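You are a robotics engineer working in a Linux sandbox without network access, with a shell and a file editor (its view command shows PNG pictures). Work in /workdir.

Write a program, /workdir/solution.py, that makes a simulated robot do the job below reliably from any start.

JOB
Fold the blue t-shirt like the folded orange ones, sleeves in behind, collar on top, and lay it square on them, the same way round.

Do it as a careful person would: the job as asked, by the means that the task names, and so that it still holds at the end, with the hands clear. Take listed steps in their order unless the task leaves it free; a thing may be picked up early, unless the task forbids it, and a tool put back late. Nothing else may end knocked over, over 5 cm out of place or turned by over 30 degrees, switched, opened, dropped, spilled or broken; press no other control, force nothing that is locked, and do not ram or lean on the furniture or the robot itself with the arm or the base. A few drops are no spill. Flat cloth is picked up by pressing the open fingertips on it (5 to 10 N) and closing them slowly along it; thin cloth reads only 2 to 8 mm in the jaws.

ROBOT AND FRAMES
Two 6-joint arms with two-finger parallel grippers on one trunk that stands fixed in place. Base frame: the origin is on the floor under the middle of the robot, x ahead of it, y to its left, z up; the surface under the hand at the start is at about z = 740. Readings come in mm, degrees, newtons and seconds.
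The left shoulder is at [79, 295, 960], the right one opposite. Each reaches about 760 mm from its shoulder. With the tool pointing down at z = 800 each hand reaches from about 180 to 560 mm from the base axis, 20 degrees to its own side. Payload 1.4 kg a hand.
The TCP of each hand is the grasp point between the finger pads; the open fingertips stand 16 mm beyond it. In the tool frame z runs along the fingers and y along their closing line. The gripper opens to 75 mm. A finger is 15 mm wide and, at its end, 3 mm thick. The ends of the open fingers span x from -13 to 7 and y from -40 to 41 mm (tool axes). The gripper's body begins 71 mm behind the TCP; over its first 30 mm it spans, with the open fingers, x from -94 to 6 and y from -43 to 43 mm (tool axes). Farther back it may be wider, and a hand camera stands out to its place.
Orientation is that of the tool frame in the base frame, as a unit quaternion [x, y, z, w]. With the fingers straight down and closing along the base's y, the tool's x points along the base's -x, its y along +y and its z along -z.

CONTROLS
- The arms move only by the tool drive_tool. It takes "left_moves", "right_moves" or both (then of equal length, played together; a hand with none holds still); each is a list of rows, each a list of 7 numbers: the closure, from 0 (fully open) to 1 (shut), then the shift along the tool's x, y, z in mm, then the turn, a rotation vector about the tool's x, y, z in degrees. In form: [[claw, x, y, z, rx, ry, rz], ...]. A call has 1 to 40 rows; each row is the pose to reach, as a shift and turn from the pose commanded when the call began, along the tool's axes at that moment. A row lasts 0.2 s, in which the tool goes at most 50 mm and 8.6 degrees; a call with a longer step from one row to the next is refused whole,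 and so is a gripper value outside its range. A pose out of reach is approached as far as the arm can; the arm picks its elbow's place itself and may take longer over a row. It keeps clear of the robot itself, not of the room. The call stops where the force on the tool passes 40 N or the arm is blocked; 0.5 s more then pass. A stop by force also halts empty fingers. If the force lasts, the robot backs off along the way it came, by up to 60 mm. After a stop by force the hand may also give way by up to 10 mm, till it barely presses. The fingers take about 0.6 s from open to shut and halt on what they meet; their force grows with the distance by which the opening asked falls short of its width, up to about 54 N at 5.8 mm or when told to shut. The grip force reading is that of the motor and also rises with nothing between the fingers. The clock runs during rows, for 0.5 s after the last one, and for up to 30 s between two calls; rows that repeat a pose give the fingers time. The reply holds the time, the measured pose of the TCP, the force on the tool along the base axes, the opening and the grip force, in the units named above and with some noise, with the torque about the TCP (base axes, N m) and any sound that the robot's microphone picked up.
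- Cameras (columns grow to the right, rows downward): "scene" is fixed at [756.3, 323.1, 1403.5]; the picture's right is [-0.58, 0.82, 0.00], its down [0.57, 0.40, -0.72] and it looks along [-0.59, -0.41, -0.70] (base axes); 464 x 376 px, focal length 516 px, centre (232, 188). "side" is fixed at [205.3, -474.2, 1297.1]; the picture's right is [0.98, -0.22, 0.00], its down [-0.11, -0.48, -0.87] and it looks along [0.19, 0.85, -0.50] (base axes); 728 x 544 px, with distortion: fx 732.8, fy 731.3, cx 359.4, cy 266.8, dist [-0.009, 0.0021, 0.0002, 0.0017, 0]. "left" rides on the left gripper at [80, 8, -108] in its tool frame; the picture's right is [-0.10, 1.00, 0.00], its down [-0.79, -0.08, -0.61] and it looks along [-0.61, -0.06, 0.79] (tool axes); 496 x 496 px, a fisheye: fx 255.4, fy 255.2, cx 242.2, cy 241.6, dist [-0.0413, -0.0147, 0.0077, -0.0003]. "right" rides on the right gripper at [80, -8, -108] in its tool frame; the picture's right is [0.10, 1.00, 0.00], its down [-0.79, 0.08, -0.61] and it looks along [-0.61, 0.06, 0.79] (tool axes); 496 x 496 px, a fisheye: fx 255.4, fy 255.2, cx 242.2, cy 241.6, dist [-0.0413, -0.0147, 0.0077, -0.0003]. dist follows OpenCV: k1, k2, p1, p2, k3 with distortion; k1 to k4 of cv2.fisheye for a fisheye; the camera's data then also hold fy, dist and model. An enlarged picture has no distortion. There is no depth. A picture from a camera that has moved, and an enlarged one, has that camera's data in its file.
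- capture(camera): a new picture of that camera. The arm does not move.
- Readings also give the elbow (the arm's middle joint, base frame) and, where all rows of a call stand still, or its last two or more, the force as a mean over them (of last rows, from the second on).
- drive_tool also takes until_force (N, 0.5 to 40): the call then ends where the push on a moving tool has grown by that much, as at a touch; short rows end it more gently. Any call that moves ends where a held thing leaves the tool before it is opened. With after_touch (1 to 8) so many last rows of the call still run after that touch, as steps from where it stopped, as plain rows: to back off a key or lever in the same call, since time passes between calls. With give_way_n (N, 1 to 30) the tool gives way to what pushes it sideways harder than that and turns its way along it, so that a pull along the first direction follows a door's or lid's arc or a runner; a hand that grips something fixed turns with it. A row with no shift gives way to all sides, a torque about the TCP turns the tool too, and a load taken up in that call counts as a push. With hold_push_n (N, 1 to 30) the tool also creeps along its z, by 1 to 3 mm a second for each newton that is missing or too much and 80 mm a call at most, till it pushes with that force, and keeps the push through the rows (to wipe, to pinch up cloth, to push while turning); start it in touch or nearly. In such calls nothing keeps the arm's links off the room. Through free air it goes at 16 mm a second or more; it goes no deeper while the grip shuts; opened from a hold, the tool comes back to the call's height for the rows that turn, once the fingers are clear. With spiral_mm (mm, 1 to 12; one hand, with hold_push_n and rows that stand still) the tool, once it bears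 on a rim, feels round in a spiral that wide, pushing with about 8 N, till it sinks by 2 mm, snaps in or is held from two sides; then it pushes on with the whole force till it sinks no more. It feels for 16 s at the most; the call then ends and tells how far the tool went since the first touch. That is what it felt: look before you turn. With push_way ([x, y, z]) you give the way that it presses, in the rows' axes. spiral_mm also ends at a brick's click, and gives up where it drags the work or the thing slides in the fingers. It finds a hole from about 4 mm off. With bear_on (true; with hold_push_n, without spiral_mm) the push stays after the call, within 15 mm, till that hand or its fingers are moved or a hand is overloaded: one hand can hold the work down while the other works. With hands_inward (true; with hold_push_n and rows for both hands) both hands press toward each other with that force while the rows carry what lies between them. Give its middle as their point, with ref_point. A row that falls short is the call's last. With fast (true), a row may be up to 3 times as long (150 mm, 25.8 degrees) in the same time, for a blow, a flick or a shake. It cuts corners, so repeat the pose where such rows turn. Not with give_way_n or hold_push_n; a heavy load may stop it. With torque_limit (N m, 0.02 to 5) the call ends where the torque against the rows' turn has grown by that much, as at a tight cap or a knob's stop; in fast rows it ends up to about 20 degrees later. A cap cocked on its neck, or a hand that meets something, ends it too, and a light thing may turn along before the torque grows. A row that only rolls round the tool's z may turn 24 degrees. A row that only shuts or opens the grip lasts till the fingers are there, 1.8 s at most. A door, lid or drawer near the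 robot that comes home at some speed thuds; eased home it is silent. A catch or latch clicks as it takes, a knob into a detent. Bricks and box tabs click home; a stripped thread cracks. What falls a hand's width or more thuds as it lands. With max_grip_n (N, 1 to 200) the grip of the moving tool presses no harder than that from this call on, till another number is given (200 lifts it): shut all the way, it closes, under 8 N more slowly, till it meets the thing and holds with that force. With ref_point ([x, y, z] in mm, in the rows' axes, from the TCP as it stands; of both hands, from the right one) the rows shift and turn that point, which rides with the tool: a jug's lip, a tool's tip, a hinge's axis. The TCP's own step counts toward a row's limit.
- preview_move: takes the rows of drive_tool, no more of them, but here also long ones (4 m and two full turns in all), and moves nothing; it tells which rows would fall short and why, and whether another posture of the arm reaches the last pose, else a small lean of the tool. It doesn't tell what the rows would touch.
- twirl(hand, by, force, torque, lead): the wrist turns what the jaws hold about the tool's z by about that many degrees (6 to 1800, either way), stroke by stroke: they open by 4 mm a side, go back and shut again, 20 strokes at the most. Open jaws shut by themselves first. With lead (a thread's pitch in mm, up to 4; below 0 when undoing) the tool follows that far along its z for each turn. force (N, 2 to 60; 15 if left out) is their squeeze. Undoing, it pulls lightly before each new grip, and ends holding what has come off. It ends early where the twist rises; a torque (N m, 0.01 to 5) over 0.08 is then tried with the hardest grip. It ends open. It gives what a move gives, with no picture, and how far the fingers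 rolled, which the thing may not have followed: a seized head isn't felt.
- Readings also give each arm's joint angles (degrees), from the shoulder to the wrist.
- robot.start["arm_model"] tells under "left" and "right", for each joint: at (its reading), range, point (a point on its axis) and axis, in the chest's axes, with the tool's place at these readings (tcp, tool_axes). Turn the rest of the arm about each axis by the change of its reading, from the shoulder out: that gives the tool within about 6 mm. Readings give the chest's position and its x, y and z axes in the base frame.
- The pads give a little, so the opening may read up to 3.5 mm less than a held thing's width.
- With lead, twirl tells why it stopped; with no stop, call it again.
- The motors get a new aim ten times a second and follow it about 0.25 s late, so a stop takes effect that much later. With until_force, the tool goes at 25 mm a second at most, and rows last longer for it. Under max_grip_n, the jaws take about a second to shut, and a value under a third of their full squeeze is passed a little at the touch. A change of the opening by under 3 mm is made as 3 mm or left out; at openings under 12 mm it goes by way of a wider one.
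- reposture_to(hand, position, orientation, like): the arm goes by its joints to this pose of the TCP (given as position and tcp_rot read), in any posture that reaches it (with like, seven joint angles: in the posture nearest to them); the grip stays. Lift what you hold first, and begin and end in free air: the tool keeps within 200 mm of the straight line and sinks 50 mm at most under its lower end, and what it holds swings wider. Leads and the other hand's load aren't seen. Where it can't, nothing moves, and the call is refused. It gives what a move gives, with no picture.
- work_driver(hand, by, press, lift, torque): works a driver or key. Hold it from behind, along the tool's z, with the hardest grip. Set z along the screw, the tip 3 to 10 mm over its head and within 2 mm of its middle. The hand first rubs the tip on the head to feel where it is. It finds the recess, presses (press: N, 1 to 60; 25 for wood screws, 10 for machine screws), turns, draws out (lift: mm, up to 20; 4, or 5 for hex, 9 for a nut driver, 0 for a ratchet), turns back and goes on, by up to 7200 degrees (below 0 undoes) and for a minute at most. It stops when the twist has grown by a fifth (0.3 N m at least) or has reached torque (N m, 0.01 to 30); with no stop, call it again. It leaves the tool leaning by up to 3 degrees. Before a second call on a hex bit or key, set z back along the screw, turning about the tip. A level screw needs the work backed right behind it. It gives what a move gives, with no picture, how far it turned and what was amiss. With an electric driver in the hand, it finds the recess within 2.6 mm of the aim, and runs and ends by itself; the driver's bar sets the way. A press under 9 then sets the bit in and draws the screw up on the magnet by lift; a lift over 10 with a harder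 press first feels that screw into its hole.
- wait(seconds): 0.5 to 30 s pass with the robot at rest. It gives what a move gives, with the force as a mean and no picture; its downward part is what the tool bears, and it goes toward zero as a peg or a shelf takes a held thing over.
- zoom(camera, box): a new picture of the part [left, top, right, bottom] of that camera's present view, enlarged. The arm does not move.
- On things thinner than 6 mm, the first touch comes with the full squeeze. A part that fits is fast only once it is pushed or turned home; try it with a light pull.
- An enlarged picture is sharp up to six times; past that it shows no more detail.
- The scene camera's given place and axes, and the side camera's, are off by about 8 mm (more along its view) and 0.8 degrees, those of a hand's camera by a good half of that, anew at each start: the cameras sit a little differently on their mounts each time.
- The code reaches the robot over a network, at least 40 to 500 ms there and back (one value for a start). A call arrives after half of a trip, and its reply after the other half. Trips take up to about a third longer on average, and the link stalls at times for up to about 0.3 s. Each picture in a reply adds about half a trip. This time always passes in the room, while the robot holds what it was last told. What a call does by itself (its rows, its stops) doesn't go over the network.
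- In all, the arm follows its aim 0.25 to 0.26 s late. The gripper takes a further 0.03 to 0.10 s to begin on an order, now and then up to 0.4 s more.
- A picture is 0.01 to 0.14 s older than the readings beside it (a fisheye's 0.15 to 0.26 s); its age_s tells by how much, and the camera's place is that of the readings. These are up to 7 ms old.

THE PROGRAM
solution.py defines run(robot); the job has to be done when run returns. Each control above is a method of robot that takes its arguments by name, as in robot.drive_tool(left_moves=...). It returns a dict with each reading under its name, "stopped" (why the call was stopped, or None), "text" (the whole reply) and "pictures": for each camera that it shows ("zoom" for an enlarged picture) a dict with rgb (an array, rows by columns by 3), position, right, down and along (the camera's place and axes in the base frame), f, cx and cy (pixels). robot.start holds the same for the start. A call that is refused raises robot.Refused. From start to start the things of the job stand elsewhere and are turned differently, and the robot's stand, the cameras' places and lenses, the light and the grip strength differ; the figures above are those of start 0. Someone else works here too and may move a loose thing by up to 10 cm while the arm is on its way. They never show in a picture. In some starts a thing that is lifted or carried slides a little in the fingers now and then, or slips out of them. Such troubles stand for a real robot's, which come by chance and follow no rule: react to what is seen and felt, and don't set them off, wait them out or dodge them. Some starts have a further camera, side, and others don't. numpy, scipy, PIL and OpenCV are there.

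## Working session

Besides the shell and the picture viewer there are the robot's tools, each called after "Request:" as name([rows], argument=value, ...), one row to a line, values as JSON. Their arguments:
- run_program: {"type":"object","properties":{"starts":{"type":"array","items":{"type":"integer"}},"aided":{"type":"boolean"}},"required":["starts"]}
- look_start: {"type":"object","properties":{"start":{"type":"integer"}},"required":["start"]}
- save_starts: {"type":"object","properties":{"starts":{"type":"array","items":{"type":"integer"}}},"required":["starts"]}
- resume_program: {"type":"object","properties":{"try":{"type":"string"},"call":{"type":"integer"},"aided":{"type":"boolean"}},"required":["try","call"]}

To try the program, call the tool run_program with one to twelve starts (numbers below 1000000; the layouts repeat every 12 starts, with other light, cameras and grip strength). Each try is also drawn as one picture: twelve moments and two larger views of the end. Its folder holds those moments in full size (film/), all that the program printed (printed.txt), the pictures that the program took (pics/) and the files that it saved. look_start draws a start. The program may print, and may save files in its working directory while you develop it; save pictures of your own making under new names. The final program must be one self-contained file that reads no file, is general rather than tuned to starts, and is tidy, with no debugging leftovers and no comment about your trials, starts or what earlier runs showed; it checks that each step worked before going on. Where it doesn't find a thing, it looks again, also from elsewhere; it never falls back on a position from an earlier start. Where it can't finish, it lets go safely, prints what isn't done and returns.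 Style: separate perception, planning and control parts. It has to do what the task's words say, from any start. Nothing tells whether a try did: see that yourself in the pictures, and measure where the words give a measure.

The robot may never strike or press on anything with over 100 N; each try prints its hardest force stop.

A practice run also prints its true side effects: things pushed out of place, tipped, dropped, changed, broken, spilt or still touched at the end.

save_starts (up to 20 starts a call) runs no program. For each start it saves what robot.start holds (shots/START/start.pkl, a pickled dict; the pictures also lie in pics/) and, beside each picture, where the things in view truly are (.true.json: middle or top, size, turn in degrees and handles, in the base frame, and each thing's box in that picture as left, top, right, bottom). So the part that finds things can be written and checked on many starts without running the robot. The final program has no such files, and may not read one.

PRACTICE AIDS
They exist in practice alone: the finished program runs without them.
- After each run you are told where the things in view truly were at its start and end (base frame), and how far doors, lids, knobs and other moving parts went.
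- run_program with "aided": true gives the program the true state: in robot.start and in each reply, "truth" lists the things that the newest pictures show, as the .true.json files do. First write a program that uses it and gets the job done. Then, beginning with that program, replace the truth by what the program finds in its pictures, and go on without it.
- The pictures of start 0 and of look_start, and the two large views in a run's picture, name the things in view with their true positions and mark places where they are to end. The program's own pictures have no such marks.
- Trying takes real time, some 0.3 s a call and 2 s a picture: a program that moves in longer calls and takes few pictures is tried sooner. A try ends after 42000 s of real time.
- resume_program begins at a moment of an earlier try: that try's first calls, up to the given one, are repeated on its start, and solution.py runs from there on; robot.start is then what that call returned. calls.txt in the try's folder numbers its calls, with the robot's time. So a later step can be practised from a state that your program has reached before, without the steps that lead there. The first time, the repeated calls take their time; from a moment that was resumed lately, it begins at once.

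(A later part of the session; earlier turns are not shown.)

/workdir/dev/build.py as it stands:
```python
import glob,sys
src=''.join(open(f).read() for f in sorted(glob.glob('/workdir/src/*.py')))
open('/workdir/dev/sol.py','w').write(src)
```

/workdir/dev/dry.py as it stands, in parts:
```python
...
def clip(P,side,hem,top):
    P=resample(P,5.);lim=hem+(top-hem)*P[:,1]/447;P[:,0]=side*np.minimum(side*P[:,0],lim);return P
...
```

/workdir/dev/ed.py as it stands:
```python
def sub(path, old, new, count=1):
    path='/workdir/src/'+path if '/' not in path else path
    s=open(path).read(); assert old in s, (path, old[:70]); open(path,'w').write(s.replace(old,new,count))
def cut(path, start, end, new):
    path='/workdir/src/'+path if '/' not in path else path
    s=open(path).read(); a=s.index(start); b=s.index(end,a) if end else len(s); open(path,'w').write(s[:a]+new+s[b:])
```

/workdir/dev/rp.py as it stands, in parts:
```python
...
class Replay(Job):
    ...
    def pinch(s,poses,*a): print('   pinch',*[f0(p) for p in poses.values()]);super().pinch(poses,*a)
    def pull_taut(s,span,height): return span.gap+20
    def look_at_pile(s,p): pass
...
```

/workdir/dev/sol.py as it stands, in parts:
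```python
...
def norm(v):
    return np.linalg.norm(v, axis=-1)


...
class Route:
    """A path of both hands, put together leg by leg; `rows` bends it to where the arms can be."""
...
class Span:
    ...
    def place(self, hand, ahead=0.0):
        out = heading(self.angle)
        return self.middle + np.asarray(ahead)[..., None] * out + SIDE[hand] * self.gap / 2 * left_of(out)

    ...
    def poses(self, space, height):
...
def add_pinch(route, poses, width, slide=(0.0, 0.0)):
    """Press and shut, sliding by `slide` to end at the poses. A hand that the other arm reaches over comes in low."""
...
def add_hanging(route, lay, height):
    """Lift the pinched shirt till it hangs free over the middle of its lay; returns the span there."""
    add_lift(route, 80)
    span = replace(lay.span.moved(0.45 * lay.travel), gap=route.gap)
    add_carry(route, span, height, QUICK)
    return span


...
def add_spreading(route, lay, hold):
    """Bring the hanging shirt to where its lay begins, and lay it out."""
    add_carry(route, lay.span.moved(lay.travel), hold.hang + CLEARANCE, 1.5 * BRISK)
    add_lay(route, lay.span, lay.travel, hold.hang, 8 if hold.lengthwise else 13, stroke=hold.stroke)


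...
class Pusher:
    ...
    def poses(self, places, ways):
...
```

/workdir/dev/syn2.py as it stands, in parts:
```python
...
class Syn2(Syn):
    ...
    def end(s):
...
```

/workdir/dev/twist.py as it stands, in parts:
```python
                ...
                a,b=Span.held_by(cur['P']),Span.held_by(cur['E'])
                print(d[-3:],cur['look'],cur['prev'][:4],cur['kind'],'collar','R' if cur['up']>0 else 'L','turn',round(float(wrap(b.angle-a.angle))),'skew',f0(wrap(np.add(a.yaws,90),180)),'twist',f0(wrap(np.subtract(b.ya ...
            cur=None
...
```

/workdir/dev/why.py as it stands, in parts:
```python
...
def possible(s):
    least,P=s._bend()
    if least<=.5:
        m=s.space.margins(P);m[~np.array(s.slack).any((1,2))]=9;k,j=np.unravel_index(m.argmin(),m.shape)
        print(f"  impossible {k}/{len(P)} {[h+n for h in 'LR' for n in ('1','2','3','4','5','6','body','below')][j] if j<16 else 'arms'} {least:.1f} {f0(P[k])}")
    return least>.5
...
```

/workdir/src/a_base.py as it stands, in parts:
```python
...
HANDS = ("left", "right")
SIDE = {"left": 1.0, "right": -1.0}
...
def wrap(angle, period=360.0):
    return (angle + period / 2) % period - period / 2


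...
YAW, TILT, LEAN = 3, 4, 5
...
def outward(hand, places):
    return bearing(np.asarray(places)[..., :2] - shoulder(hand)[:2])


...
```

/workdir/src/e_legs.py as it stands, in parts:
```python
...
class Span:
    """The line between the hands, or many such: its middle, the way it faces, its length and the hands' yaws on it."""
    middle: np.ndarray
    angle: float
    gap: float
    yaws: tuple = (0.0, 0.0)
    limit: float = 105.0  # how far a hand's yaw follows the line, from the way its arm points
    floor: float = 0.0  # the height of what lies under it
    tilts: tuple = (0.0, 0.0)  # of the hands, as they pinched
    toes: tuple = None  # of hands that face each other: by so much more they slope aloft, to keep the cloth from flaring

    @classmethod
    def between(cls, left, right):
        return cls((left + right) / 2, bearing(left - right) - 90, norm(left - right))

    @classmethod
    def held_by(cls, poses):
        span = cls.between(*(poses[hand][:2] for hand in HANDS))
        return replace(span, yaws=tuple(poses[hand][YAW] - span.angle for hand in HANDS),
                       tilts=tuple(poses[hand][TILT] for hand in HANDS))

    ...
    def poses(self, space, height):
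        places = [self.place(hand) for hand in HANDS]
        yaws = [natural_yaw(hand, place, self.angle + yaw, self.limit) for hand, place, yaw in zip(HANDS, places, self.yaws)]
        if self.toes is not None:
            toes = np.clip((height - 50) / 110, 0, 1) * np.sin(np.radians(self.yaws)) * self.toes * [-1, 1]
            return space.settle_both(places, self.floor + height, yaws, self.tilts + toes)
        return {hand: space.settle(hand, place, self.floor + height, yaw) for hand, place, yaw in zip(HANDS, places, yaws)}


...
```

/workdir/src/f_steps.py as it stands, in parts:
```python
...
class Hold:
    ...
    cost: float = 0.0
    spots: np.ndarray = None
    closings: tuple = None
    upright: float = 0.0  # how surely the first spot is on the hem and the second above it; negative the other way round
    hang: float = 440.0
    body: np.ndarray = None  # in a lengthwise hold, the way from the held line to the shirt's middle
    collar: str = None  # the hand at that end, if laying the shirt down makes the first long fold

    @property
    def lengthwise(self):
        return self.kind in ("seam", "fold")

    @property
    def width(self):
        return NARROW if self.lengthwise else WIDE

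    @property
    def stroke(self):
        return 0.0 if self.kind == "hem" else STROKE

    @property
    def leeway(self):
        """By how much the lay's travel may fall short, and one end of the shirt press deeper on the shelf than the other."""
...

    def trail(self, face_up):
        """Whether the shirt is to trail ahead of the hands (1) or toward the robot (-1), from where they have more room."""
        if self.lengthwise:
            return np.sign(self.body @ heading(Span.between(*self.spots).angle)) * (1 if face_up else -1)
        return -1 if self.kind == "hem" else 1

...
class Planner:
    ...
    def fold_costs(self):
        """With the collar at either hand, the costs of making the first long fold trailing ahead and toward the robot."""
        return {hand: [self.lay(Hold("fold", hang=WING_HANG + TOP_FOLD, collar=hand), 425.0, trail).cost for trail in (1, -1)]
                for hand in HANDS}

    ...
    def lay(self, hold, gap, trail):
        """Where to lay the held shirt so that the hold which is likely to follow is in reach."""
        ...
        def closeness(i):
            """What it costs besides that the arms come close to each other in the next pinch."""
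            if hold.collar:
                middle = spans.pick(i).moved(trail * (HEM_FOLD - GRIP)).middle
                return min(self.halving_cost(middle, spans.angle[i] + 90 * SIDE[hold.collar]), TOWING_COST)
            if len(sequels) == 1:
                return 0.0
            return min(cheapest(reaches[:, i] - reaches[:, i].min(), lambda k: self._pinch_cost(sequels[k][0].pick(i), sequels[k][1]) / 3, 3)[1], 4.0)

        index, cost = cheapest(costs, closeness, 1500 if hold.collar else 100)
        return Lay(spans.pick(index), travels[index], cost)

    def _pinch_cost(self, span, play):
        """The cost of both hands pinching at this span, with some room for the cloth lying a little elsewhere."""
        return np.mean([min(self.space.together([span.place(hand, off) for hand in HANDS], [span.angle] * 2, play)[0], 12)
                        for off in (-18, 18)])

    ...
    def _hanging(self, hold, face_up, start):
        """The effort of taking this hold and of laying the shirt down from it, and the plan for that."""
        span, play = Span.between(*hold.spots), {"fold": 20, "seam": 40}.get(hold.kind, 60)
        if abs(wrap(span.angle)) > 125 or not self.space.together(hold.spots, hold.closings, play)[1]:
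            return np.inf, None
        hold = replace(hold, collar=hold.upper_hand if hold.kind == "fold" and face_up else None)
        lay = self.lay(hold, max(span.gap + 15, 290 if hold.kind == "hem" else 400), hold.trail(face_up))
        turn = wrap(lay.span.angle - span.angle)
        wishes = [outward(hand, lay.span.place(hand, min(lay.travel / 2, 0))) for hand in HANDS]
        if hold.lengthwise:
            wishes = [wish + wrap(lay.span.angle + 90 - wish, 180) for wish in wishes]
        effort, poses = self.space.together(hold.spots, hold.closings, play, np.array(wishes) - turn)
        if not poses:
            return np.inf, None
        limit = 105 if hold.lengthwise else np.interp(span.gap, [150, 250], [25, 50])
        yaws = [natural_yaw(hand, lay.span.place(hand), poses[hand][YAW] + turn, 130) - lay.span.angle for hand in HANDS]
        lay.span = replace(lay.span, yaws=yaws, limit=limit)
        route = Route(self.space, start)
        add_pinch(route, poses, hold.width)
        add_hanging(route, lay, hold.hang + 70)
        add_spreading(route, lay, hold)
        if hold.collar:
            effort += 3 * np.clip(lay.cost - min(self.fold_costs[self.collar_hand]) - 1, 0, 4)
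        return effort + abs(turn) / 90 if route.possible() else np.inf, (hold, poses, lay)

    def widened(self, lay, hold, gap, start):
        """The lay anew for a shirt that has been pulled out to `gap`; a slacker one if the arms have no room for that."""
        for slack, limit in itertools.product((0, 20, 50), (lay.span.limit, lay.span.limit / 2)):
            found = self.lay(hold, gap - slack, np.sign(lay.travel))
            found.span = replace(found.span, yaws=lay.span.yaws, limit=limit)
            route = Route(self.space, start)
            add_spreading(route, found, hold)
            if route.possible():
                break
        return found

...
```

```bash
cd /workdir/dev; export OMP_NUM_THREADS=1; sed -i "s/'twist',f0(wrap(np.subtract(b.yaws,a.yaws)))/'twist',f0(np.subtract(b.yaws,a.yaws)+b.angle-a.angle-wrap(b.angle-a.angle)),'g',round(a.gap),round(b.gap)/" twist.py; grep -n "natural_yaw" ../src/*.py; sed -n 114,125p ../src/a_base.py; python3 twist.py '.*>(hem|fold)' 042 | sed 's/collar //; s/area //'
```

```text
../src/a_base.py:107:def natural_yaw(hand, place, yaw, limit=180.0):
../src/a_base.py:117:    return np.r_[tip, natural_yaw(hand, tip, yaw), -tilt, lean]
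../src/d_plan.py:98:        poses = sloping(hand, at_height(place, height), natural_yaw(hand, place, yaw), slopes, lean_share(height))
../src/d_plan.py:124:        poses = sloping(hand, at_height(place, ground), natural_yaw(hand, place, closing + senses + turns), 0, 0)
../src/e_legs.py:88:        yaws = [natural_yaw(hand, place, self.angle + yaw, self.limit) for hand, place, yaw in zip(HANDS, places, self.yaws)]
../src/e_legs.py:256:        route.move({hand: route.space.settle(hand, place, height, natural_yaw(hand, place, yaw + way, 105))}, 140.0)
../src/e_legs.py:294:        route.move({hand: route.space.settle(hand, place, height, natural_yaw(hand, place, route.end(hand)[YAW], 30))}, speed)
../src/f_pile.py:72:        yaws = natural_yaw(self.hand, places, ways + 180)
../src/f_steps.py:391:        yaws = [natural_yaw(hand, lay.span.place(hand), poses[hand][YAW] + turn, 130) - lay.span.angle for hand in HANDS]
../src/f_steps.py:456:            natural_yaw(hand, place, spans.angle + yaws[hand], spans.limit)])
def pose_at(hand, q):
    tip, axes = tool_frame(hand, q)
    yaw, lean, tilt = Rotation.from_matrix(axes @ TOOL_DOWN).as_euler("ZXY", degrees=True)
    return np.r_[tip, natural_yaw(hand, tip, yaw), -tilt, lean]


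def arm_chain(hand, q):
    """Places of shoulder, elbow, forearm end, wrist and fingertips, and the axes of the links that end there."""
    q = np.moveaxis(q, -1, 0)
    axes = [rot_z(-SIDE[hand] * q[0])]
    for angle in (q[1], q[2] - 90, q[3] - 90):
        axes.append(axes[-1] @ rot_y(angle))
120 04 outl hem L turn -3 skew [-17, 84] twist [-51, -1] g 212 256 -480 110 -> 137 fit 482
120 06 seam fold R turn 13 skew [10, 0] twist [1, 1] g 399 412 364 139 -> 130 fit 883
121 05 outl hem L turn 6 skew [-59, 67] twist [0, 0] g 296 313 -480 108 -> 159 fit 679
121 07 seam fold R turn 20 skew [0, 0] twist [0, 0] g 416 427 364 154 -> 137 fit 869
122 04 outl hem L turn 1 skew [-62, 55] twist [-1, -1] g 271 305 -480 100 -> 152 fit 563
122 06 seam fold R turn 11 skew [0, 0] twist [0, 0] g 411 423 364 151 -> 139 fit 917
122 12 outl hem L turn 32 skew [-58, 34] twist [-17, 32] g 202 250 -480 92 -> 123 fit 422
122 15 seam fold R turn -7 skew [0, 0] twist [56, 18] g 400 472 -360 151 -> 123 fit 646
122 16 fold fold R turn 10 skew [0, 0] twist [0, 0] g 422 433 366 123 -> 129 fit 689
124 04 outl hem L turn 16 skew [8, 45] twist [5, 5] g 298 340 -480 103 -> 165 fit 911
124 14 seam fold L turn -37 skew [-10, 0] twist [0, 1] g 405 411 364 142 -> 113 fit 641
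124 16 seam fold L turn -27 skew [0, 0] twist [1, 1] g 409 418 364 154 -> 120 fit 744
124 20 seam fold L turn -17 skew [10, 0] twist [0, 0] g 414 422 366 153 -> 129 fit 682
124 30 outl hem L turn 11 skew [-21, 47] twist [5, 4] g 280 322 -480 85 -> 156 fit 711
124 35 seam fold L turn -30 skew [10, 0] twist [0, 0] g 414 422 369 160 -> 136 fit 846
125 13 outl hem L turn -13 skew [-50, 15] twist [-4, -5] g 289 320 -480 72 -> 116 fit 414
125 22 outl hem L turn -19 skew [-67, -73] twist [-4, -3] g 313 331 -480 56 -> 98 fit 420
125 26 seam fold R turn 14 skew [0, 0] twist [1, 0] g 406 417 364 152 -> 130 fit 755
125 40 seam hem L turn -18 skew [-52, -72] twist [-4, -4] g 312 336 -480 109 -> 125 fit 584
125 42 seam hem L turn -12 skew [-53, -3] twist [-5, -5] g 223 271 -480 83 -> 119 fit 274
125 46 seam fold R turn 23 skew [0, 0] twist [0, 0] g 385 431 367 145 -> 124 fit 641
125 48 seam fold R turn 22 skew [0, 0] twist [0, 0] g 398 405 353 132 -> 127 fit 704
125 50 seam fold R turn 10 skew [0, 0] twist [0, 0] g 380 426 354 129 -> 132 fit 734
125 57 outl hem L turn 12 skew [-44, 12] twist [-6, -6] g 235 278 -480 105 -> 121 fit 378
125 59 seam hem L turn 7 skew [-45, -8] twist [-6, -5] g 234 283 -480 124 -> 118 fit 331
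125 64 seam fold R turn 0 skew [0, 0] twist [-3, -2] g 409 435 -378 139 -> 133 fit 831
126 07 seam hem L turn -80 skew [55, -74] twist [1, 1] g 216 236 -480 128 -> 114 fit 373
126 11 seam fold R turn 13 skew [0, 0] twist [0, 0] g 422 433 364 160 -> 135 fit 816
127 05 outl hem L turn -73 skew [51, -58] twist [246, 0] g 244 274 -480 150 -> 79 fit 342
127 08 seam fold R turn 19 skew [0, 10] twist [7, -4] g 421 427 -364 164 -> 139 fit 922
127 14 outl hem L turn -4 skew [-68, 44] twist [-8, 21] g 204 234 -480 80 -> 120 fit 679
127 17 seam hem L turn 64 skew [-61, 80] twist [-10, 1] g 215 257 -480 106 -> 127 fit 528
127 19 seam fold R turn 17 skew [0, 0] twist [7, -3] g 417 430 -361 150 -> 135 fit 880
128 07 outl hem L turn 22 skew [-56, 52] twist [39, 5] g 245 287 -480 95 -> 148 fit 501
128 09 seam hem L turn -9 skew [-24, 41] twist [15, 3] g 275 299 -480 91 -> 110 fit 509
128 13 seam fold L turn -21 skew [0, 10] twist [-2, -4] g 412 444 -339 134 -> 136 fit 672
128 18 seam fold L turn -20 skew [10, 0] twist [0, 0] g 435 443 352 152 -> 118 fit 793
128 22 seam fold L turn -16 skew [10, 0] twist [0, 0] g 404 411 375 152 -> 128 fit 874
128 26 seam fold L turn -24 skew [0, 0] twist [0, 0] g 410 417 377 153 -> 132 fit 865
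128 41 outl hem L turn 47 skew [82, 45] twist [-5, 5] g 208 272 -480 56 -> 136 fit 400
128 44 outl hem L turn 19 skew [76, 74] twist [2, 3] g 243 317 -480 103 -> 147 fit 500
128 47 outl hem L turn 11 skew [-23, 50] twist [20, 3] g 211 280 -480 72 -> 124 fit 493
131 05 outl hem L turn -5 skew [-51, 11] twist [-2, -13] g 274 312 -480 90 -> 131 fit 488
131 08 seam fold R turn 19 skew [0, 0] twist [0, 0] g 405 419 364 144 -> 124 fit 696
131 09 fold fold R turn -14 skew [0, -10] twist [2, 1] g 414 442 -369 124 -> 132 fit 708
136 03 - hem L turn 1 skew [3, 47] twist [-1, -1] g 272 274 -480 38 -> 37 fit 339
136 15 outl hem L turn 3 skew [-23, 46] twist [6, 4] g 235 407 -480 55 -> 148 fit 486
136 20 outl hem L turn -16 skew [-17, 35] twist [6, 6] g 221 254 -480 85 -> 105 fit 344
136 22 seam hem L turn 85 skew [65, -75] twist [6, 5] g 245 254 -480 115 -> 110 fit 303
136 33 seam hem L turn -82 skew [-37, 46] twist [24, 5] g 241 312 -480 130 -> 116 fit 145
136 38 seam fold L turn -37 skew [0, 0] twist [1, 0] g 421 424 364 145 -> 125 fit 592
137 25 outl hem L turn 48 skew [-65, 19] twist [-2, -17] g 229 414 -480 102 -> 158 fit 702
137 26 hem hem L turn 59 skew [-38, 41] twist [-5, -37] g 214 256 -480 158 -> 144 fit 464
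137 30 seam fold R turn 24 skew [0, 0] twist [-1, -1] g 408 418 364 151 -> 129 fit 838
137 34 seam fold R turn 17 skew [0, 0] twist [0, 0] g 430 433 364 161 -> 131 fit 821
137 38 seam fold R turn 17 skew [0, 0] twist [0, 0] g 429 432 364 163 -> 133 fit 827
137 50 seam fold R turn 10 skew [0, 0] twist [0, 0] g 412 423 344 144 -> 125 fit 687
137 54 seam fold R turn 12 skew [0, 0] twist [0, 0] g 421 427 344 157 -> 126 fit 738
137 58 seam fold R turn 10 skew [0, 0] twist [0, 0] g 411 416 344 151 -> 121 fit 683
137 62 seam fold R turn 9 skew [0, 0] twist [0, 0] g 419 425 344 150 -> 116 fit 641
137 66 seam fold R turn 16 skew [0, 0] twist [1, 0] g 426 436 344 162 -> 122 fit 779
137 70 seam fold R turn 10 skew [0, 0] twist [0, -1] g 414 419 344 155 -> 125 fit 779
137 74 seam fold R turn 8 skew [0, 0] twist [1, 0] g 407 411 356 152 -> 126 fit 763
137 82 seam fold R turn 8 skew [0, 0] twist [0, 0] g 406 414 356 153 -> 125 fit 734
137 86 seam fold R turn 10 skew [0, 0] twist [-1, 0] g 403 407 356 151 -> 117 fit 686
137 94 seam fold R turn 14 skew [0, 0] twist [0, 0] g 421 429 356 163 -> 142 fit 871
137 98 fold hem L turn 48 skew [9, 75] twist [-46, -68] g 199 227 -480 52 -> 62 fit 325
137 99 hem hem L turn 74 skew [-2, 19] twist [-14, -4] g 254 326 -480 62 -> 45 fit 272
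140 08 outl hem L turn 2 skew [-43, 55] twist [-9, -1] g 294 304 -480 112 -> 99 fit 459
140 09 hem hem L turn -8 skew [-36, 54] twist [20, 5] g 260 285 -480 99 -> 128 fit 434
140 18 seam fold L turn -33 skew [0, 0] twist [0, -1] g 403 445 364 120 -> 113 fit 519
140 19 fold fold L turn 4 skew [0, 0] twist [-2, -4] g 404 472 -339 113 -> 116 fit 368
140 20 fold fold L turn 1 skew [20, 0] twist [1, 0] g 391 444 364 116 -> 128 fit 519
140 22 fold fold L turn 5 skew [20, 0] twist [0, 0] g 422 423 366 86 -> 98 fit 572
140 26 seam fold L turn -20 skew [0, 0] twist [1, 1] g 394 402 384 141 -> 124 fit 778
140 30 seam fold L turn -14 skew [0, 0] twist [-1, -1] g 395 407 384 143 -> 129 fit 833
140 34 seam fold L turn -19 skew [0, 0] twist [0, 0] g 397 402 384 149 -> 127 fit 794
140 57 fold hem L turn 13 skew [54, -65] twist [2, 1] g 274 359 -480 38 -> 36 fit 91
140 63 outl hem L turn 15 skew [79, 55] twist [4, 5] g 289 318 -480 88 -> 156 fit 677
```

```bash
cd /workdir/dev; export OMP_NUM_THREADS=1; python3 twist.py '.*>outline' 042 | sed 's/collar . //; s/area //; s/outline //' | awk '{n=split($0,a,/twist \[|\] g/); split(a[2],t,", "); if (t[1]>110||t[1]<-110||t[2]>110||t[2]<-110) print; c++} END{print c}'; cat > /tmp/e.py <<'EOF'
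from ed import *
sub('f_steps.py','''        yaws = [natural_yaw(hand, lay.span.place(hand), poses[hand][YAW] + turn, 130) - lay.span.angle for hand in HANDS]''','''        yaws = [limited_yaw(hand, lay.span.place(hand), poses[hand][YAW] + turn, 130) - lay.span.angle for hand in HANDS]''')
cut('a_base.py','def natural_yaw','def pose_at','''def limited_yaw(hand, place, yaw, limit):
    """The yaw that comes nearest to this one, without a full turn, and is at most `limit` off the way the arm points."""
    return np.clip(yaw, outward(hand, place) - limit, outward(hand, place) + limit)


def natural_yaw(hand, place, yaw, limit=180.0):
    """Likewise, after as many full turns as suit the arm."""
    usual = -SIDE[hand] * np.minimum(-SIDE[hand] * outward(hand, place), 45.0)
    return limited_yaw(hand, place, usual + wrap(yaw - usual), limit)


''')
EOF
PYTHONPATH=. python3 /tmp/e.py; python3 build.py; cat syn.py | head -60; cat fake.py
```

```text
122 11 outl turn -40 skew [-49, 65] twist [-9, 123] g 192 225 385 82 -> 92 fit 377
128 46 seam turn -104 skew [15, -67] twist [239, -1] g 292 269 350 105 -> 72 fit 340
113
"dry run of the spreading chain on synthetic outlines: syn.py layouts"
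from hh import *
from fake import Fake
HH=np.array([(160,0),(165,270),(200,290),(215,390),(165,440),(55,472),(18,462)]);HH=np.vstack([HH,HH[::-1]*[-1,1]])
SS=np.array([(165,0),(165,270),(255,300),(255,335)]);SS=np.vstack([SS,SS[::-1]*[-1,1]])
def synth(table,poly,pr):
    S=object.__new__(trial._Survey);S.table=table;c=table.corners();S.grid=g=Grid(np.maximum(c.min(0)-60,[-250,-1100]),np.minimum(c.max(0)+60,[1100,1100]),CELL)
    S._describe(filled(g,poly)&(table.outside(g.points)<20),norm(g.points-pr)<46 if pr is not None else g.points[...,0]>1e6);S.shadows=[np.zeros((0,2))];return S
class Syn(Job):
    def __init__(s,n,seed):
        P,d=setup(n);s.fake=F=Fake(0);F.verbose=False;F.p=dict(zip(HANDS,d['aims']));F.start.update(F.reply());super().__init__(F)
        s.calibration=s.arms.calibration=s.space.calibration=d['calibration'];s.space.pile=d['pile'];s.arms.row=d['row'];s.pile_home=P.pile_home;s.planner=Planner(s.space,s.pile_home);s.out=[f'== {n}'];s.rng=np.random.default_rng(seed)
        s.planner.clearing=lambda g:[];old=s.planner.spreading
        def sp(*a):
            s.plan=r=old(*a)
            s.out.append(f'  {r[0].kind} {r[0].cost:.1f} up{r[0].upright:.0f} gap {norm(r[0].spots[0]-r[0].spots[1]):.0f} {[f0(p[[0,1,3,4]]) for p in r[1].values()]} lay {L(r[2])}' if r else '  NONE');return r
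        s.planner.spreading=sp
    def look_at_shirt(s,heights=FLAT):
        s.take_pictures(s.overlook(s.whereabouts) if heights==STACKED else {})
        return s.S
    def pull_taut(s,span,height): return span.gap+5
    def set(s,sp,poly,up):
        sp=Spread(sp.origin+s.rng.normal(0,10,2),sp.angle+s.rng.normal(0,2));s.up=up;s.S=synth(s.calibration.table,sp.on_table(poly),sp.on_table(PRINT) if up else None)
    def ss(s,up):
        l=s.planner.lay(Hold('outline'),480,1);s.laid=Laid('outline',[l.span.place(h) for h in HANDS],[4,4],heading(l.span.angle));s.set(Spread(l.span.moved(50).middle,l.span.angle+180),SS,up)
    def lengthwise(s,span,trail,upper,out):
        sp=Spread(span.moved(trail*(out-GRIP)).middle,span.angle+90*SIDE[upper]);side=-np.sign(sp.across@heading(span.angle))*trail
        s.set(sp,np.c_[side*np.minimum(side*resample(SHIRT,4)[:,0],out),resample(SHIRT,4)[:,1]],True)
    def bad(s):
        b=OTHER[s.planner.collar_hand];l=s.planner.lay(Hold('seam',upright=1 if b=='right' else -1,hang=393),420,1)
        s.laid=Laid('seam',[l.span.place(h) for h in HANDS],[4,4],heading(l.span.angle));s.lengthwise(l.span,1,b,145)
    def chain(s):
        for k in range(4):
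            try: nxt=s.spread()
            except Failure as e: s.out.append(f'  FAIL {e}');s.set_down();return
            if nxt==s.tuck or not s.plan: return
            h=s.plan[0];span=Span.between(*s.laid.ends)
            if h.kind=='hem': s.set(Spread(span.moved(-215).middle,span.angle+180),HH,s.up)
            elif h.kind=='seam': s.lengthwise(span,np.sign(s.plan[2].travel),h.upper_hand,145)
            else: return
def run1(n):
    J=Syn(n,n);t=time.time()
    for f in(lambda:J.ss(n%2),J.bad): J.out.append(' -');f();J.chain()
    return '\n'.join(J.out)+f' {time.time()-t:.0f}s'
if __name__=='__main__':
    from multiprocessing import Pool
    with Pool(2) as p:
        for x in p.imap(run1,map(int,sys.argv[1:])): print(x)
"""kinematic stand-in to catch errors before a slow run"""
from kit import *
def frame_joints(h,p,R):
    yaw,lean,tilt=Rotation.from_matrix(R@TOOL_DOWN).as_euler("ZXY",degrees=True);return joints_for(h,np.r_[p+16*R[:,2],yaw,-tilt,lean])
class Fake:
    class Refused(Exception):pass
    def __init__(s,st,aim=None):
        s.start=pickle.load(open(f'/workdir/shots/{st}/start.pkl','rb'));s.st=st;s.t=0;s.verbose=True
        s.truth=pickle.load(open(f'/workdir/dev/cal_{st}.pkl','rb'))[2];s.start['truth']=s.truth
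        s.p={h:(np.array(s.start[h+'_position']),Rotation.from_quat(s.start[h+'_tcp_rot']).as_matrix()) for h in HANDS}
        if aim:
            a=pickle.load(open(f'/workdir/runs/{aim}.pkl','rb'));s.p=dict(a) if isinstance(a,dict) else dict(zip(HANDS,a));s.start.update(s.reply())
    def reply(s):
        r={'stopped':None,'text':'','time_s':round(s.t,1),'truth':s.truth}
        for h in HANDS:
            r[h+'_position']=s.p[h][0].tolist();r[h+'_tcp_rot']=Rotation.from_matrix(s.p[h][1]).as_quat();r[h+'_force']=[0,0,0];r[h+'_grip_width']=5.
            r[h+'_joint angles']=np.insert(frame_joints(h,*s.p[h]),2,0)
        return r
    def drive_tool(s,fast=False,**kw):
        for h in HANDS:
            if h+'_moves' not in kw: continue
            p0,R0=s.p[h];assert len(kw[h+'_moves'])<=40
            for row in kw[h+'_moves']:
                p,R=p0+R0@row[1:4],R0@rot_vector(row[4:]);k=3 if fast else 1
                assert 0<=row[0]<=1 and norm(p-s.p[h][0])<=50*k and norm(turn_between(s.p[h][1],R))<=8.6*k,(norm(p-s.p[h][0]),norm(turn_between(s.p[h][1],R)))
                s.p[h]=p,R
            n=len(kw[h+'_moves'])
        s.t+=n*.2+.8;return s.reply()
    def wait(s,seconds): s.t+=seconds;return s.reply()
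    def capture(s,camera): return {'pictures':{camera:s.start['pictures'][camera]},'truth':s.truth}
    def zoom(s,camera,box): return {'pictures':{'zoom':s.start['pictures'][camera]},'truth':s.truth}
    def preview_move(s,**kw):
        Q={}
        for h in HANDS:
            p0,R0=s.p[h];Q[h]=np.array([frame_joints(h,p0+R0@row[1:4],R0@rot_vector(row[4:])) for row in kw[h+'_moves']])
        m=[joint_margins(Q[h]) for h in HANDS];B=[arm_balls(h,Q[h]) for h in HANDS];b=[body_gap(h,x) for h,x in zip(HANDS,B)];g=arms_gap(*B)
        if s.verbose: print('preview',len(g),'joint',[int(v.min()) for v in m],'body',[int(v.min()) for v in b],'arms',int(g.min()),'at',g.argmin(),'roll',[int(abs(Q[h][:,5]).max()) for h in HANDS])
        return {'text':'every row is in reach'}
```

```bash
cd /workdir/dev; export OMP_NUM_THREADS=1; sed -i 's/s.planner.clearing=lambda g:\[\];/s.pile_seen=True;s.planner.clearing=lambda g:[];/' syn.py; sed -i 's/    def pull_taut(s,span,height): return span.gap+20/    def pull_taut(s,span,height): print("   hang",f0(s.arms.row.poses));return span.gap+30/' rp.py; (for a in "042_start128 8" "042_start128 45" "042_start128 48"; do python3 rp.py $a 2>&1 | cut -c1-200; done > /tmp/a1.txt) & (for a in "042_start140 10" "042_start125 41" "042_start127 5" "042_start124 14"; do python3 rp.py $a 2>&1 | cut -c1-200; done > /tmp/a2.txt); wait; cat /tmp/a1.txt /tmp/a2.txt; cat syn2.py
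```

```text
   lie score 504 origin [461, -240] angle 207 wings 0.6 0.89 face False
   HOLD hem 5.1 rank 18 up -0.0 ['l'] gap 250 slack True lay [660, -200] 20.0 -455 3.4 None | first [('seam', 1.5), ('seam', 1.5), ('seam', 1.9), ('seam', 1.9), ('seam', 2.0)]
   pinch [593, -43, 740, -59, 40, 0] [710, -265, 740, 3, 40, 0]
   hang [[425, -154, 1265, -67, 82, 23], [510, -386, 1265, -5, 70, -7]]
spread 37 s
   lie score 501 origin [459, -212] angle 202 wings 0.72 0.83 face True
   HOLD seam 1.9 rank 1 up -1.0 ['l'] gap 381 slack True lay [560, -260] 10.0 -368 1.6 None | first [('seam', 1.5), ('seam', 1.9), ('seam', 2.0), ('seam', 2.0), ('seam', 2.0)]
   pinch [262, -151, 740, -130, 45, 0] [620, -21, 740, 30, 40, 0]
   hang [[364, -103, 1203, -158, -12, 49], [430, -474, 1203, -70, 36, 35]]
spread 24 s
   lie score 497 origin [497, -168] angle 197 wings 0.33 0.88 face False
   HOLD seam 4.6 rank 14 up -1.0 ['l'] gap 265 slack True lay [340, -280] 10.0 368 2.3 None | first [('seam', 1.5), ('seam', 1.5), ('seam', 1.9), ('seam', 2.0), ('seam', 2.0)]
   pinch [360, -143, 740, -15, 40, 0] [600, -31, 740, 25, 40, 0]
   hang [[480, -123, 1203, -120, 19, 67], [526, -380, 1203, -80, 17, 47]]
spread 29 s
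   lie score 433 origin [491, -299] angle 206 wings 0.85 0.16 face False
   HOLD seam 1.5 rank 0 up 1.0 ['l'] gap 361 slack True lay [560, -300] 10.0 -368 3.4 None | first [('seam', 1.5), ('seam', 1.6), ('seam', 1.9), ('seam', 2.0), ('seam', 2.0)]
   pinch [600, -74, 740, -15, 45, 0] [273, -226, 740, 25, 0, 0]
   hang [[366, -153, 1203, 49, -16, -58], [428, -505, 1203, 76, -12, -43]]
spread 36 s
   lie score 585 origin [555, 213] angle 236 wings 0.96 0.06 face False
   HOLD seam 3.4 rank 2 up 1.0 ['r'] gap 272 slack True lay [340, 280] -10.0 368 2.1 None | first [('seam', 2.5), ('seam', 2.6), ('seam', 3.4), ('seam', 3.5), ('hem', 3.7)]
   pinch [575, 60, 740, -25, 45, 0] [328, 175, 740, 15, 20, 0]
   hang [[526, 383, 1203, 80, 18, -47], [480, 119, 1203, 120, 19, -67]]
spread 25 s
   lie score 500 origin [398, 160] angle 78 wings 0.9 0.73 face True
   HOLD hem 4.1 rank 7 up 0.0 ['r'] gap 245 slack True lay [640, -20] 0.0 -480 0.7 None | first [('fold', 2.5), ('seam', 2.6), ('seam', 2.7), ('seam', 2.8), ('seam', 2.8)]
   pinch [246, 2, 740, -142, 40, 0] [484, -52, 740, 109, 0, 0]
   hang [[424, 100, 1265, -77, 43, 49], [424, -140, 1265, 32, 64, -9]]
spread 51 s
   lie score 453 origin [447, -321] angle 129 wings 0.13 0.97 face True
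   HOLD fold 0.6 rank 0 up -1.0 ['l'] gap 406 slack True lay [340, -200] -5.0 364 5.3 left | first [('fold', 0.6), ('seam', 1.9), ('seam', 2.1), ('seam', 2.4), ('seam', 2.5)]
   pinch [248, -226, 740, -63, 20, 0] [494, -550, 740, -53, 5, 0]
   hang [[521, -14, 1149, -105, 18, 52], [486, -415, 1149, -95, 6, 34]]
tuck 19 s
"dry run of the end game on synthetic outlines: syn2.py layouts"
from syn import *
class Syn2(Syn):
    def look_at_pile(s,p): s.take_pictures(s.overlook(p));s.slip=np.array([3.,20. if s.squarings==0 else 0]);s.planner=Planner(s.space,s.pile_home)
    def shove(s,t): s.out.append(f'   shove {t.pusher} {rect(t.end)}');super().shove(t)
    def tow(s,t): s.out.append('   TOW');raise Failure('tow')
    def pinch(s,poses,*a): s.out.append(f'   pinch {[f0(p[[0,1,3,4]]) for p in poses.values()]} skews {f0(Span.held_by(poses).skews)}');super().pinch(poses,*a)
    def box(s,B,pr): s.S=synth(s.calibration.table,B.corners(),B.point(pr,0))
    def end(s):
        P=s.planner;c=P.collar_hand;l=P.lay(Hold("fold",hang=WING_HANG+TOP_FOLD,collar=c),425,1);s.out.append('  fold '+L(l))
        s.laid=Laid('fold',[l.span.place(h) for h in HANDS],[4,4],heading(l.span.angle));s.lengthwise(l.span.moved(4),1,c,98)
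        assert s.tuck()==s.halve
        s.box(Rectangle(l.span.moved(73).middle+s.rng.normal(0,10,2),l.span.angle+90*SIDE[c]+s.rng.normal(0,2.5),467,186),60)
        old=P.packet_lay
        def pl(*a): s.pl=r=old(*a);s.out.append('  packet '+L(r));return r
        P.packet_lay=pl;assert s.halve()==s.stack
        s.box(Rectangle(s.pl.span.moved(HALF_HANG-FOLDED_LENGTH/2).middle+s.rng.normal(0,8,2),s.pl.span.angle+s.rng.normal(0,2.5),240,205),-52)
        for k in range(8):
            if s.stack()!=s.stack: break
        for k in range(8):
            s.box(replace(s.space.pile,length=240,width=210),-52)
            if not (s.restore() if k else s.inspect()): break
        s.out.append(f'  {s.undone} {s.pile_astray}')
def run2(n):
    J=Syn2(n,n);t=time.time();sol.print=lambda *a:0
    try: J.end()
    except Exception: J.out.append(traceback.format_exc(limit=-3))
    return '\n'.join(J.out)+f' {time.time()-t:.0f}s'
if __name__=='__main__':
    from multiprocessing import Pool
    with Pool(2) as p:
        for x in p.imap(run2,map(int,sys.argv[1:])): print(x)
```

```bash
cd /workdir/dev; export OMP_NUM_THREADS=1; cat > /tmp/e.py <<'EOF'
from ed import *
cut('f_steps.py','        limit = 105 if hold.lengthwise else np.interp','    def widened','''        if hold.collar:
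            effort += 3 * np.clip(lay.cost - min(self.fold_costs[self.collar_hand]) - 1, 0, 4)
        yaws = [limited_yaw(hand, lay.span.place(hand), poses[hand][YAW] + turn, 130) - lay.span.angle for hand in HANDS]
        for wrung, limit in enumerate(hold.yaw_limits):
            lay.span = replace(lay.span, yaws=yaws, limit=limit)
            route = Route(self.space, start)
            add_pinch(route, poses, hold.width)
            add_hanging(route, lay, hold.hang + 70)
            add_spreading(route, lay, hold)
            if route.possible():
                return effort + abs(turn) / 90 + 2 * wrung, (hold, poses, lay)
        return np.inf, None

''')
sub('f_steps.py','''    def trail(self, face_up):''','''    @property
    def yaw_limits(self):
        """How far the hands may turn from the way their arms point so as to follow the shirt; the best choice first."""
        by_corners = np.interp(norm(self.spots[0] - self.spots[1]), [150, 250], [25, 50])
        return {"fold": [105], "seam": [105, 70, 40]}.get(self.kind, [by_corners])

    def trail(self, face_up):''')
EOF
PYTHONPATH=. python3 /tmp/e.py; python3 build.py; (for a in "042_start128 8" "042_start128 48"; do python3 rp.py $a 2>&1 | cut -c1-130; done > /tmp/a1.txt) & (for a in "042_start140 10" "042_start125 41"; do python3 rp.py $a 2>&1 | cut -c1-130; done > /tmp/a2.txt); wait; cat /tmp/a1.txt /tmp/a2.txt; cat why.py
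```

```text
   lie score 504 origin [461, -240] angle 207 wings 0.6 0.89 face False
   HOLD seam 1.5 rank 0 up -1.0 ['l'] gap 401 slack True lay [340, -320] 10.0 338 2.1 None | first [('seam', 1.5), ('seam', 1.5), 
   pinch [244, -237, 740, -120, 45, 0] [591, -37, 740, 30, 40, 0]
   hang [[455, -98, 1203, -85, 56, 46], [524, -489, 1203, -62, 47, 39]]
spread 33 s
   lie score 497 origin [497, -168] angle 197 wings 0.33 0.88 face False
   HOLD seam 1.5 rank 0 up -1.0 ['l'] gap 335 slack True lay [340, -280] 10.0 368 2.3 None | first [('seam', 1.5), ('seam', 1.5), 
   pinch [297, -172, 740, -125, 45, 0] [600, -31, 740, 25, 35, 0]
   hang [[474, -88, 1203, -83, 55, 46], [532, -414, 1203, -54, 47, 39]]
spread 28 s
   lie score 433 origin [491, -299] angle 206 wings 0.85 0.16 face False
   HOLD seam 1.5 rank 0 up -1.0 ['l'] gap 361 slack True lay [340, -320] 15.0 368 1.3 None | first [('seam', 1.5), ('seam', 1.6), 
   pinch [273, -226, 740, -125, 40, 0] [600, -74, 740, 25, 40, 0]
   hang [[454, -105, 1203, -86, 56, 46], [546, -450, 1203, -57, 47, 39]]
spread 33 s
   lie score 585 origin [555, 213] angle 236 wings 0.96 0.06 face False
   HOLD seam 3.4 rank 2 up 1.0 ['r'] gap 272 slack True lay [340, 280] -10.0 368 2.1 None | first [('seam', 2.5), ('seam', 2.6), (
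   pinch [575, 60, 740, -25, 45, 0] [328, 175, 740, 15, 20, 0]
   hang [[526, 383, 1203, 80, 18, -47], [480, 119, 1203, 120, 19, -67]]
spread 28 s
import sol,numpy as np
from trial import f0
def possible(s):
    least,P=s._bend()
    if least<=.5:
        m=s.space.margins(P);m[~np.array(s.slack).any((1,2))]=9;k,j=np.unravel_index(m.argmin(),m.shape)
        print(f"  impossible {k}/{len(P)} {[h+n for h in 'LR' for n in ('1','2','3','4','5','6','body','below')][j] if j<16 else 'arms'} {least:.1f} {f0(P[k])}")
    return least>.5
sol.Route.possible=possible
```

```bash
cd /workdir/dev; export OMP_NUM_THREADS=1; sed -i "s/^if __name__=='__main__':/if __name__=='__main__':\n    if os.environ.get('WHY'): import why/" rp.py; (WHY=1 python3 rp.py 042_start128 8 2>&1 | cut -c1-150 > /tmp/a1.txt) & (WHY=1 python3 rp.py 042_start125 41 2>&1 | cut -c1-150 > /tmp/a2.txt); wait; cat /tmp/a1.txt /tmp/a2.txt; grep -n -B1 -A6 "def joint_margins" ../src/a_base.py; grep -n "JOINT_\(LOW\|HIGH\|RANGE\)" ../src/a_base.py
```

```text
   lie score 504 origin [461, -240] angle 207 wings 0.6 0.89 face False
  impossible 76/80 Lbody -8.0 [[250, -125, 748, -165, 3, 0], [322, -534, 748, -80, 0, 0]]
  impossible 76/80 Lbody -8.0 [[250, -125, 748, -129, 2, 0], [322, -534, 748, -80, 0, 0]]
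  impossible 76/80 Lbody -8.0 [[251, -113, 748, -164, 3, 0], [321, -507, 748, -80, 0, 0]]
  impossible 76/80 Lbody -8.0 [[251, -113, 748, -128, 2, 0], [321, -507, 748, -80, 0, 0]]
  impossible 77/81 Lbody -8.0 [[249, -98, 748, -163, 3, 0], [323, -521, 748, -80, 0, 0]]
  impossible 77/81 Lbody -8.0 [[249, -98, 748, -127, 2, 0], [323, -521, 748, -80, 0, 0]]
  impossible 32/79 arms -17.5 [[253, -222, 906, -117, 1, 36], [617, -114, 906, 17, 43, 2]]
  impossible 75/79 Lbody -8.0 [[250, -128, 748, -129, 2, 0], [321, -531, 748, -80, 0, 0]]
  impossible 76/80 Lbody -8.0 [[251, -113, 748, -164, 3, 0], [321, -507, 748, -80, 0, 0]]
  impossible 76/80 Lbody -8.0 [[251, -113, 748, -128, 2, 0], [321, -507, 748, -80, 0, 0]]
  impossible 76/80 Lbody -8.0 [[251, -113, 748, -164, 2, 0], [321, -507, 748, -80, 0, 0]]
  impossible 76/80 Lbody -8.0 [[251, -113, 748, -128, 2, 0], [321, -507, 748, -80, 0, 0]]
  impossible 76/80 Lbody -8.0 [[251, -113, 748, -164, 3, 0], [321, -507, 748, -80, 0, 0]]
  impossible 76/80 Lbody -8.0 [[251, -113, 748, -128, 2, 0], [321, -507, 748, -80, 0, 0]]
   HOLD seam 1.5 rank 0 up -1.0 ['l'] gap 401 slack True lay [340, -320] 10.0 338 2.1 None | first [('seam', 1.5), ('seam', 1.5), ('seam', 1.9), ('sea
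   pinch [244, -237, 740, -120, 45, 0] [591, -37, 740, 30, 40, 0]
   hang [[455, -98, 1203, -85, 56, 46], [524, -489, 1203, -62, 47, 39]]
spread 34 s
   lie score 585 origin [555, 213] angle 236 wings 0.96 0.06 face False
  impossible 76/80 Rbody -8.0 [[321, 487, 748, 80, 0, 0], [251, 93, 748, 163, 3, 0]]
  impossible 76/80 Rbody -8.0 [[321, 487, 748, 80, 0, 0], [251, 93, 748, 127, 2, 0]]
  impossible 76/80 Rbody -8.0 [[321, 487, 748, 70, 0, 0], [251, 93, 748, 163, 3, 0]]
  impossible 76/80 Rbody -8.0 [[321, 487, 748, 70, 0, 0], [251, 93, 748, 127, 2, 0]]
  impossible 76/80 Rbody -8.0 [[321, 487, 748, 80, 0, 0], [251, 93, 748, 163, 3, 0]]
  impossible 76/80 Rbody -8.0 [[321, 487, 748, 80, 0, 0], [251, 93, 748, 127, 2, 0]]
  impossible 71/75 Rbody -8.0 [[301, 507, 753, -16, 0, 0], [231, 113, 753, 109, 2, 0]]
   HOLD seam 3.4 rank 2 up 1.0 ['r'] gap 272 slack True lay [340, 280] -10.0 368 2.1 None | first [('seam', 2.5), ('seam', 2.6), ('seam', 3.4), ('seam
   pinch [575, 60, 740, -25, 45, 0] [328, 175, 740, 15, 20, 0]
   hang [[526, 383, 1203, 80, 18, -47], [480, 119, 1203, 120, 19, -67]]
spread 27 s
158-
159:def joint_margins(q):
160-    """How many degrees each joint keeps from its ends, and the elbow from being stretched."""
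161-    return np.minimum(q - JOINT_LOW, JOINT_HIGH - q)
162-
163-
164-def bent_joints(hand, q, offsets):
165-    """Where the links stand when the motors read q: off by `offsets` and sagging a little."""
86:JOINT_LOW = np.array([-148.0, -88.0, 33.0, -88.0, 2.0, -120.0])
87:JOINT_HIGH = np.array([173.0, 118.0, 175.0, 88.0, 178.0, 120.0])
161:    return np.minimum(q - JOINT_LOW, JOINT_HIGH - q)
```

```bash
cd /workdir/dev; export OMP_NUM_THREADS=1; cat > /tmp/e.py <<'EOF'
from ed import *
sub('e_legs.py','''to keep the cloth from flaring

''','''to keep the cloth from flaring
    low_limit: float = 180.0  # a closer limit near the table, where the shelf may be in the way

''')
sub('e_legs.py','''        places = [self.place(hand) for hand in HANDS]
        yaws = [natural_yaw(hand, place, self.angle + yaw, self.limit) for''','''        places, limit = [self.place(hand) for hand in HANDS], self.limit if height > 100 else min(self.limit, self.low_limit)
        yaws = [natural_yaw(hand, place, self.angle + yaw, limit) for''')
cut('f_steps.py','    @property\n    def yaw_limits','    def trail(','''    @property
    def yaw_limit(self):
        """How far the hands may turn from the way their arms point, so as to follow the shirt."""
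        return 105 if self.lengthwise else np.interp(norm(self.spots[0] - self.spots[1]), [150, 250], [25, 50])

''')
sub('f_steps.py','''        for wrung, limit in enumerate(hold.yaw_limits):
            lay.span = replace(lay.span, yaws=yaws, limit=limit)''','''        for wrung, low_limit in enumerate((105, 40) if hold.kind == "seam" else (105,)):
            lay.span = replace(lay.span, yaws=yaws, limit=hold.yaw_limit, low_limit=low_limit)''')
cut('f_steps.py','        for slack, limit in itertools.product((0, 20, 50)','            route = Route(self.space, start)\n            add_spreading(route, found','''        for slack, (share, low_limit) in itertools.product((0, 20, 50), ((1, 105), (1, 40), (0.5, 40))):
            found = self.lay(hold, gap - slack, np.sign(lay.travel))
            found.span = replace(found.span, yaws=lay.span.yaws, limit=share * hold.yaw_limit, low_limit=low_limit)
''')
EOF
PYTHONPATH=. python3 /tmp/e.py; python3 build.py; (for a in "042_start128 8" "042_start137 50"; do python3 rp.py $a 2>&1 | cut -c1-130; done > /tmp/a1.txt) & (for a in "042_start140 10" "042_start121 7"; do python3 rp.py $a 2>&1 | cut -c1-130; done > /tmp/a2.txt); wait; cat /tmp/a1.txt /tmp/a2.txt; timeout 450 python3 syn2.py 4 8
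```

```text
   lie score 504 origin [461, -240] angle 207 wings 0.6 0.89 face False
   HOLD seam 1.5 rank 0 up -1.0 ['l'] gap 401 slack True lay [340, -320] 10.0 338 2.1 None | first [('seam', 1.5), ('seam', 1.5), 
   pinch [244, -237, 740, -120, 45, 0] [591, -37, 740, 30, 40, 0]
   hang [[455, -98, 1203, -150, -14, 59], [524, -489, 1203, -80, 33, 51]]
spread 33 s
   lie score 683 origin [417, 369] angle 264 wings 0.89 0.25 face True
   HOLD fold 0.6 rank 0 up 1.0 ['r'] gap 416 slack True lay [340, 200] 5.0 364 3.2 right | first [('fold', 0.6), ('seam', 2.3), ('
   pinch [332, 592, 740, 86, 0, 0] [302, 177, 740, 86, 15, 0]
   hang [[485, 419, 1149, 95, 7, -39], [521, 9, 1149, 95, 27, -48]]
tuck 21 s
   lie score 433 origin [491, -299] angle 206 wings 0.85 0.16 face False
   HOLD seam 1.5 rank 0 up -1.0 ['l'] gap 361 slack True lay [340, -320] 15.0 368 1.3 None | first [('seam', 1.5), ('seam', 1.6), 
   pinch [273, -226, 740, -125, 40, 0] [600, -74, 740, 25, 40, 0]
   hang [[454, -105, 1203, -151, -14, 59], [546, -450, 1203, -75, 33, 51]]
spread 32 s
   lie score 948 origin [447, 155] angle 259 wings 1.0 0.42 face True
   HOLD fold 0.1 rank 0 up 1.0 ['r'] gap 415 slack True lay [340, 120] 10.0 364 1.6 right | first [('fold', 0.1), ('seam', 1.5), (
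   pinch [384, 390, 740, -100, 0, 0] [314, -19, 740, 80, 0, 0]
   hang [[466, 351, 1149, -80, 2, 35], [537, -54, 1149, 100, 15, -48]]
tuck 47 s
```

```bash
cd /workdir/dev; export OMP_NUM_THREADS=1; pkill -f syn2.py; cat > /tmp/p.py <<'EOF'
import sys;sys.path.insert(0,'/workdir/dev')
from syn2 import *
import faulthandler;faulthandler.dump_traceback_later(280,exit=True)
class Out(list):
    def append(s,x): print(round(time.time()-t0),x,flush=True)
n=int(sys.argv[1]);t0=time.time();J=Syn2(n,n);J.out=Out();J.end()
EOF
(python3 /tmp/p.py 4 > /tmp/a1.txt 2>&1) & python3 /tmp/p.py 8 > /tmp/a2.txt 2>&1; wait; cut -c1-170 /tmp/a1.txt /tmp/a2.txt
```

```text
17   fold [340, -200] -5 T360 c4.9
flaws [0.2 0.1 0.1 0.  0. ] -2.0 6.0
17    pinch [[477, -6, -92, 20], [477, -430, -92, 0]] skews [-2, 2]
67   packet [500, -60] 35 T234 c5.2
67    pinch [[360, -229, -10, 45], [480, -239, 0, -5]] skews [-5, -5]
71    shove Pusher(hand='right', width=75.0, tilt=-14, lean=0, cost=0.0) c[319, -484] a-24.5 L255 W223
74    shove Pusher(hand='right', width=75.0, tilt=-14, lean=0, cost=0.0) c[381, -288] a13.7 L255 W223
75    shove Dragger(hand='right', tilt=15, ahead=0, cost=4.5) c[382, -302] a13.7 L255 W223
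Traceback (most recent call last):
  File "/tmp/p.py", line 6, in <module>
    n=int(sys.argv[1]);t0=time.time();J=Syn2(n,n);J.out=Out();J.end()
                                                              ~~~~~^^
  File "/workdir/dev/syn2.py", line 19, in end
    if s.stack()!=s.stack: break
       ~~~~~~~^^
  File "/workdir/dev/sol.py", line 2627, in stack
    return self.lay_on_pile(survey, packet)
           ~~~~~~~~~~~~~~~~^^^^^^^^^^^^^^^^
  File "/workdir/dev/sol.py", line 2635, in lay_on_pile
    poses = self.planner.stacking(fold.moved(wider=-2 * SIDE_INSET))
  File "/workdir/dev/sol.py", line 2171, in stacking
    raise Unreachable("the folded shirt is out of reach")
sol.Unreachable: the folded shirt is out of reach
20   fold [340, -200] -5 T360 c2.5
flaws [0.1 0.1 0.1 0.  0. ] -1.0 6.0
20    pinch [[488, -25, -88, 25], [442, -450, 82, 0]] skews [8, 2]
71   packet [420, -60] 45 T234 c1.4
72    pinch [[350, -235, -16, 40], [469, -246, -1, -5]] skews [-10, -5]
103    shove Pusher(hand='right', width=0, tilt=-12, lean=10, cost=1.0) c[217, -686] a0.0 L247 W225
123    shove Pusher(hand='right', width=0, tilt=-12, lean=10, cost=1.0) c[300, -640] a21.6 L247 W225
170    shove Dragger(hand='right', tilt=15, ahead=50, cost=4.0) c[301, -543] a12.8 L247 W225
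243    shove Pusher(hand='right', width=75.0, tilt=-8, lean=0, cost=0.4) c[213, -560] a33.2 L247 W225
Timeout (0:04:40)!
Thread 0x00007f8df3fd0780 (most recent call first):
  File "/workdir/dev/sol.py", line 39 in heading
  File "/workdir/dev/sol.py", line 363 in along
  File "/workdir/dev/sol.py", line 366 in point
  File "/workdir/dev/sol.py", line 373 in corners
  File "/workdir/dev/sol.py", line 1578 in _efforts
  File "/workdir/dev/sol.py", line 1605 in _extended
  File "/workdir/dev/sol.py", line 1596 in <genexpr>
  File "/workdir/dev/sol.py", line 1596 in plan
  File "/workdir/dev/sol.py", line 1614 in homing
  File "/workdir/dev/sol.py", line 2117 in _return_cost
  File "/workdir/dev/sol.py", line 2122 in <lambda>
  File "/workdir/dev/sol.py", line 1599 in <lambda>
  File "/workdir/dev/sol.py", line 1432 in cheapest
  File "/workdir/dev/sol.py", line 1599 in plan
  File "/workdir/dev/sol.py", line 2122 in _shoves
  File "/workdir/dev/sol.py", line 2143 in berthing
  File "/workdir/dev/sol.py", line 2620 in stack
  File "/workdir/dev/syn2.py", line 19 in end
  File "/tmp/p.py", line 6 in <module>
```

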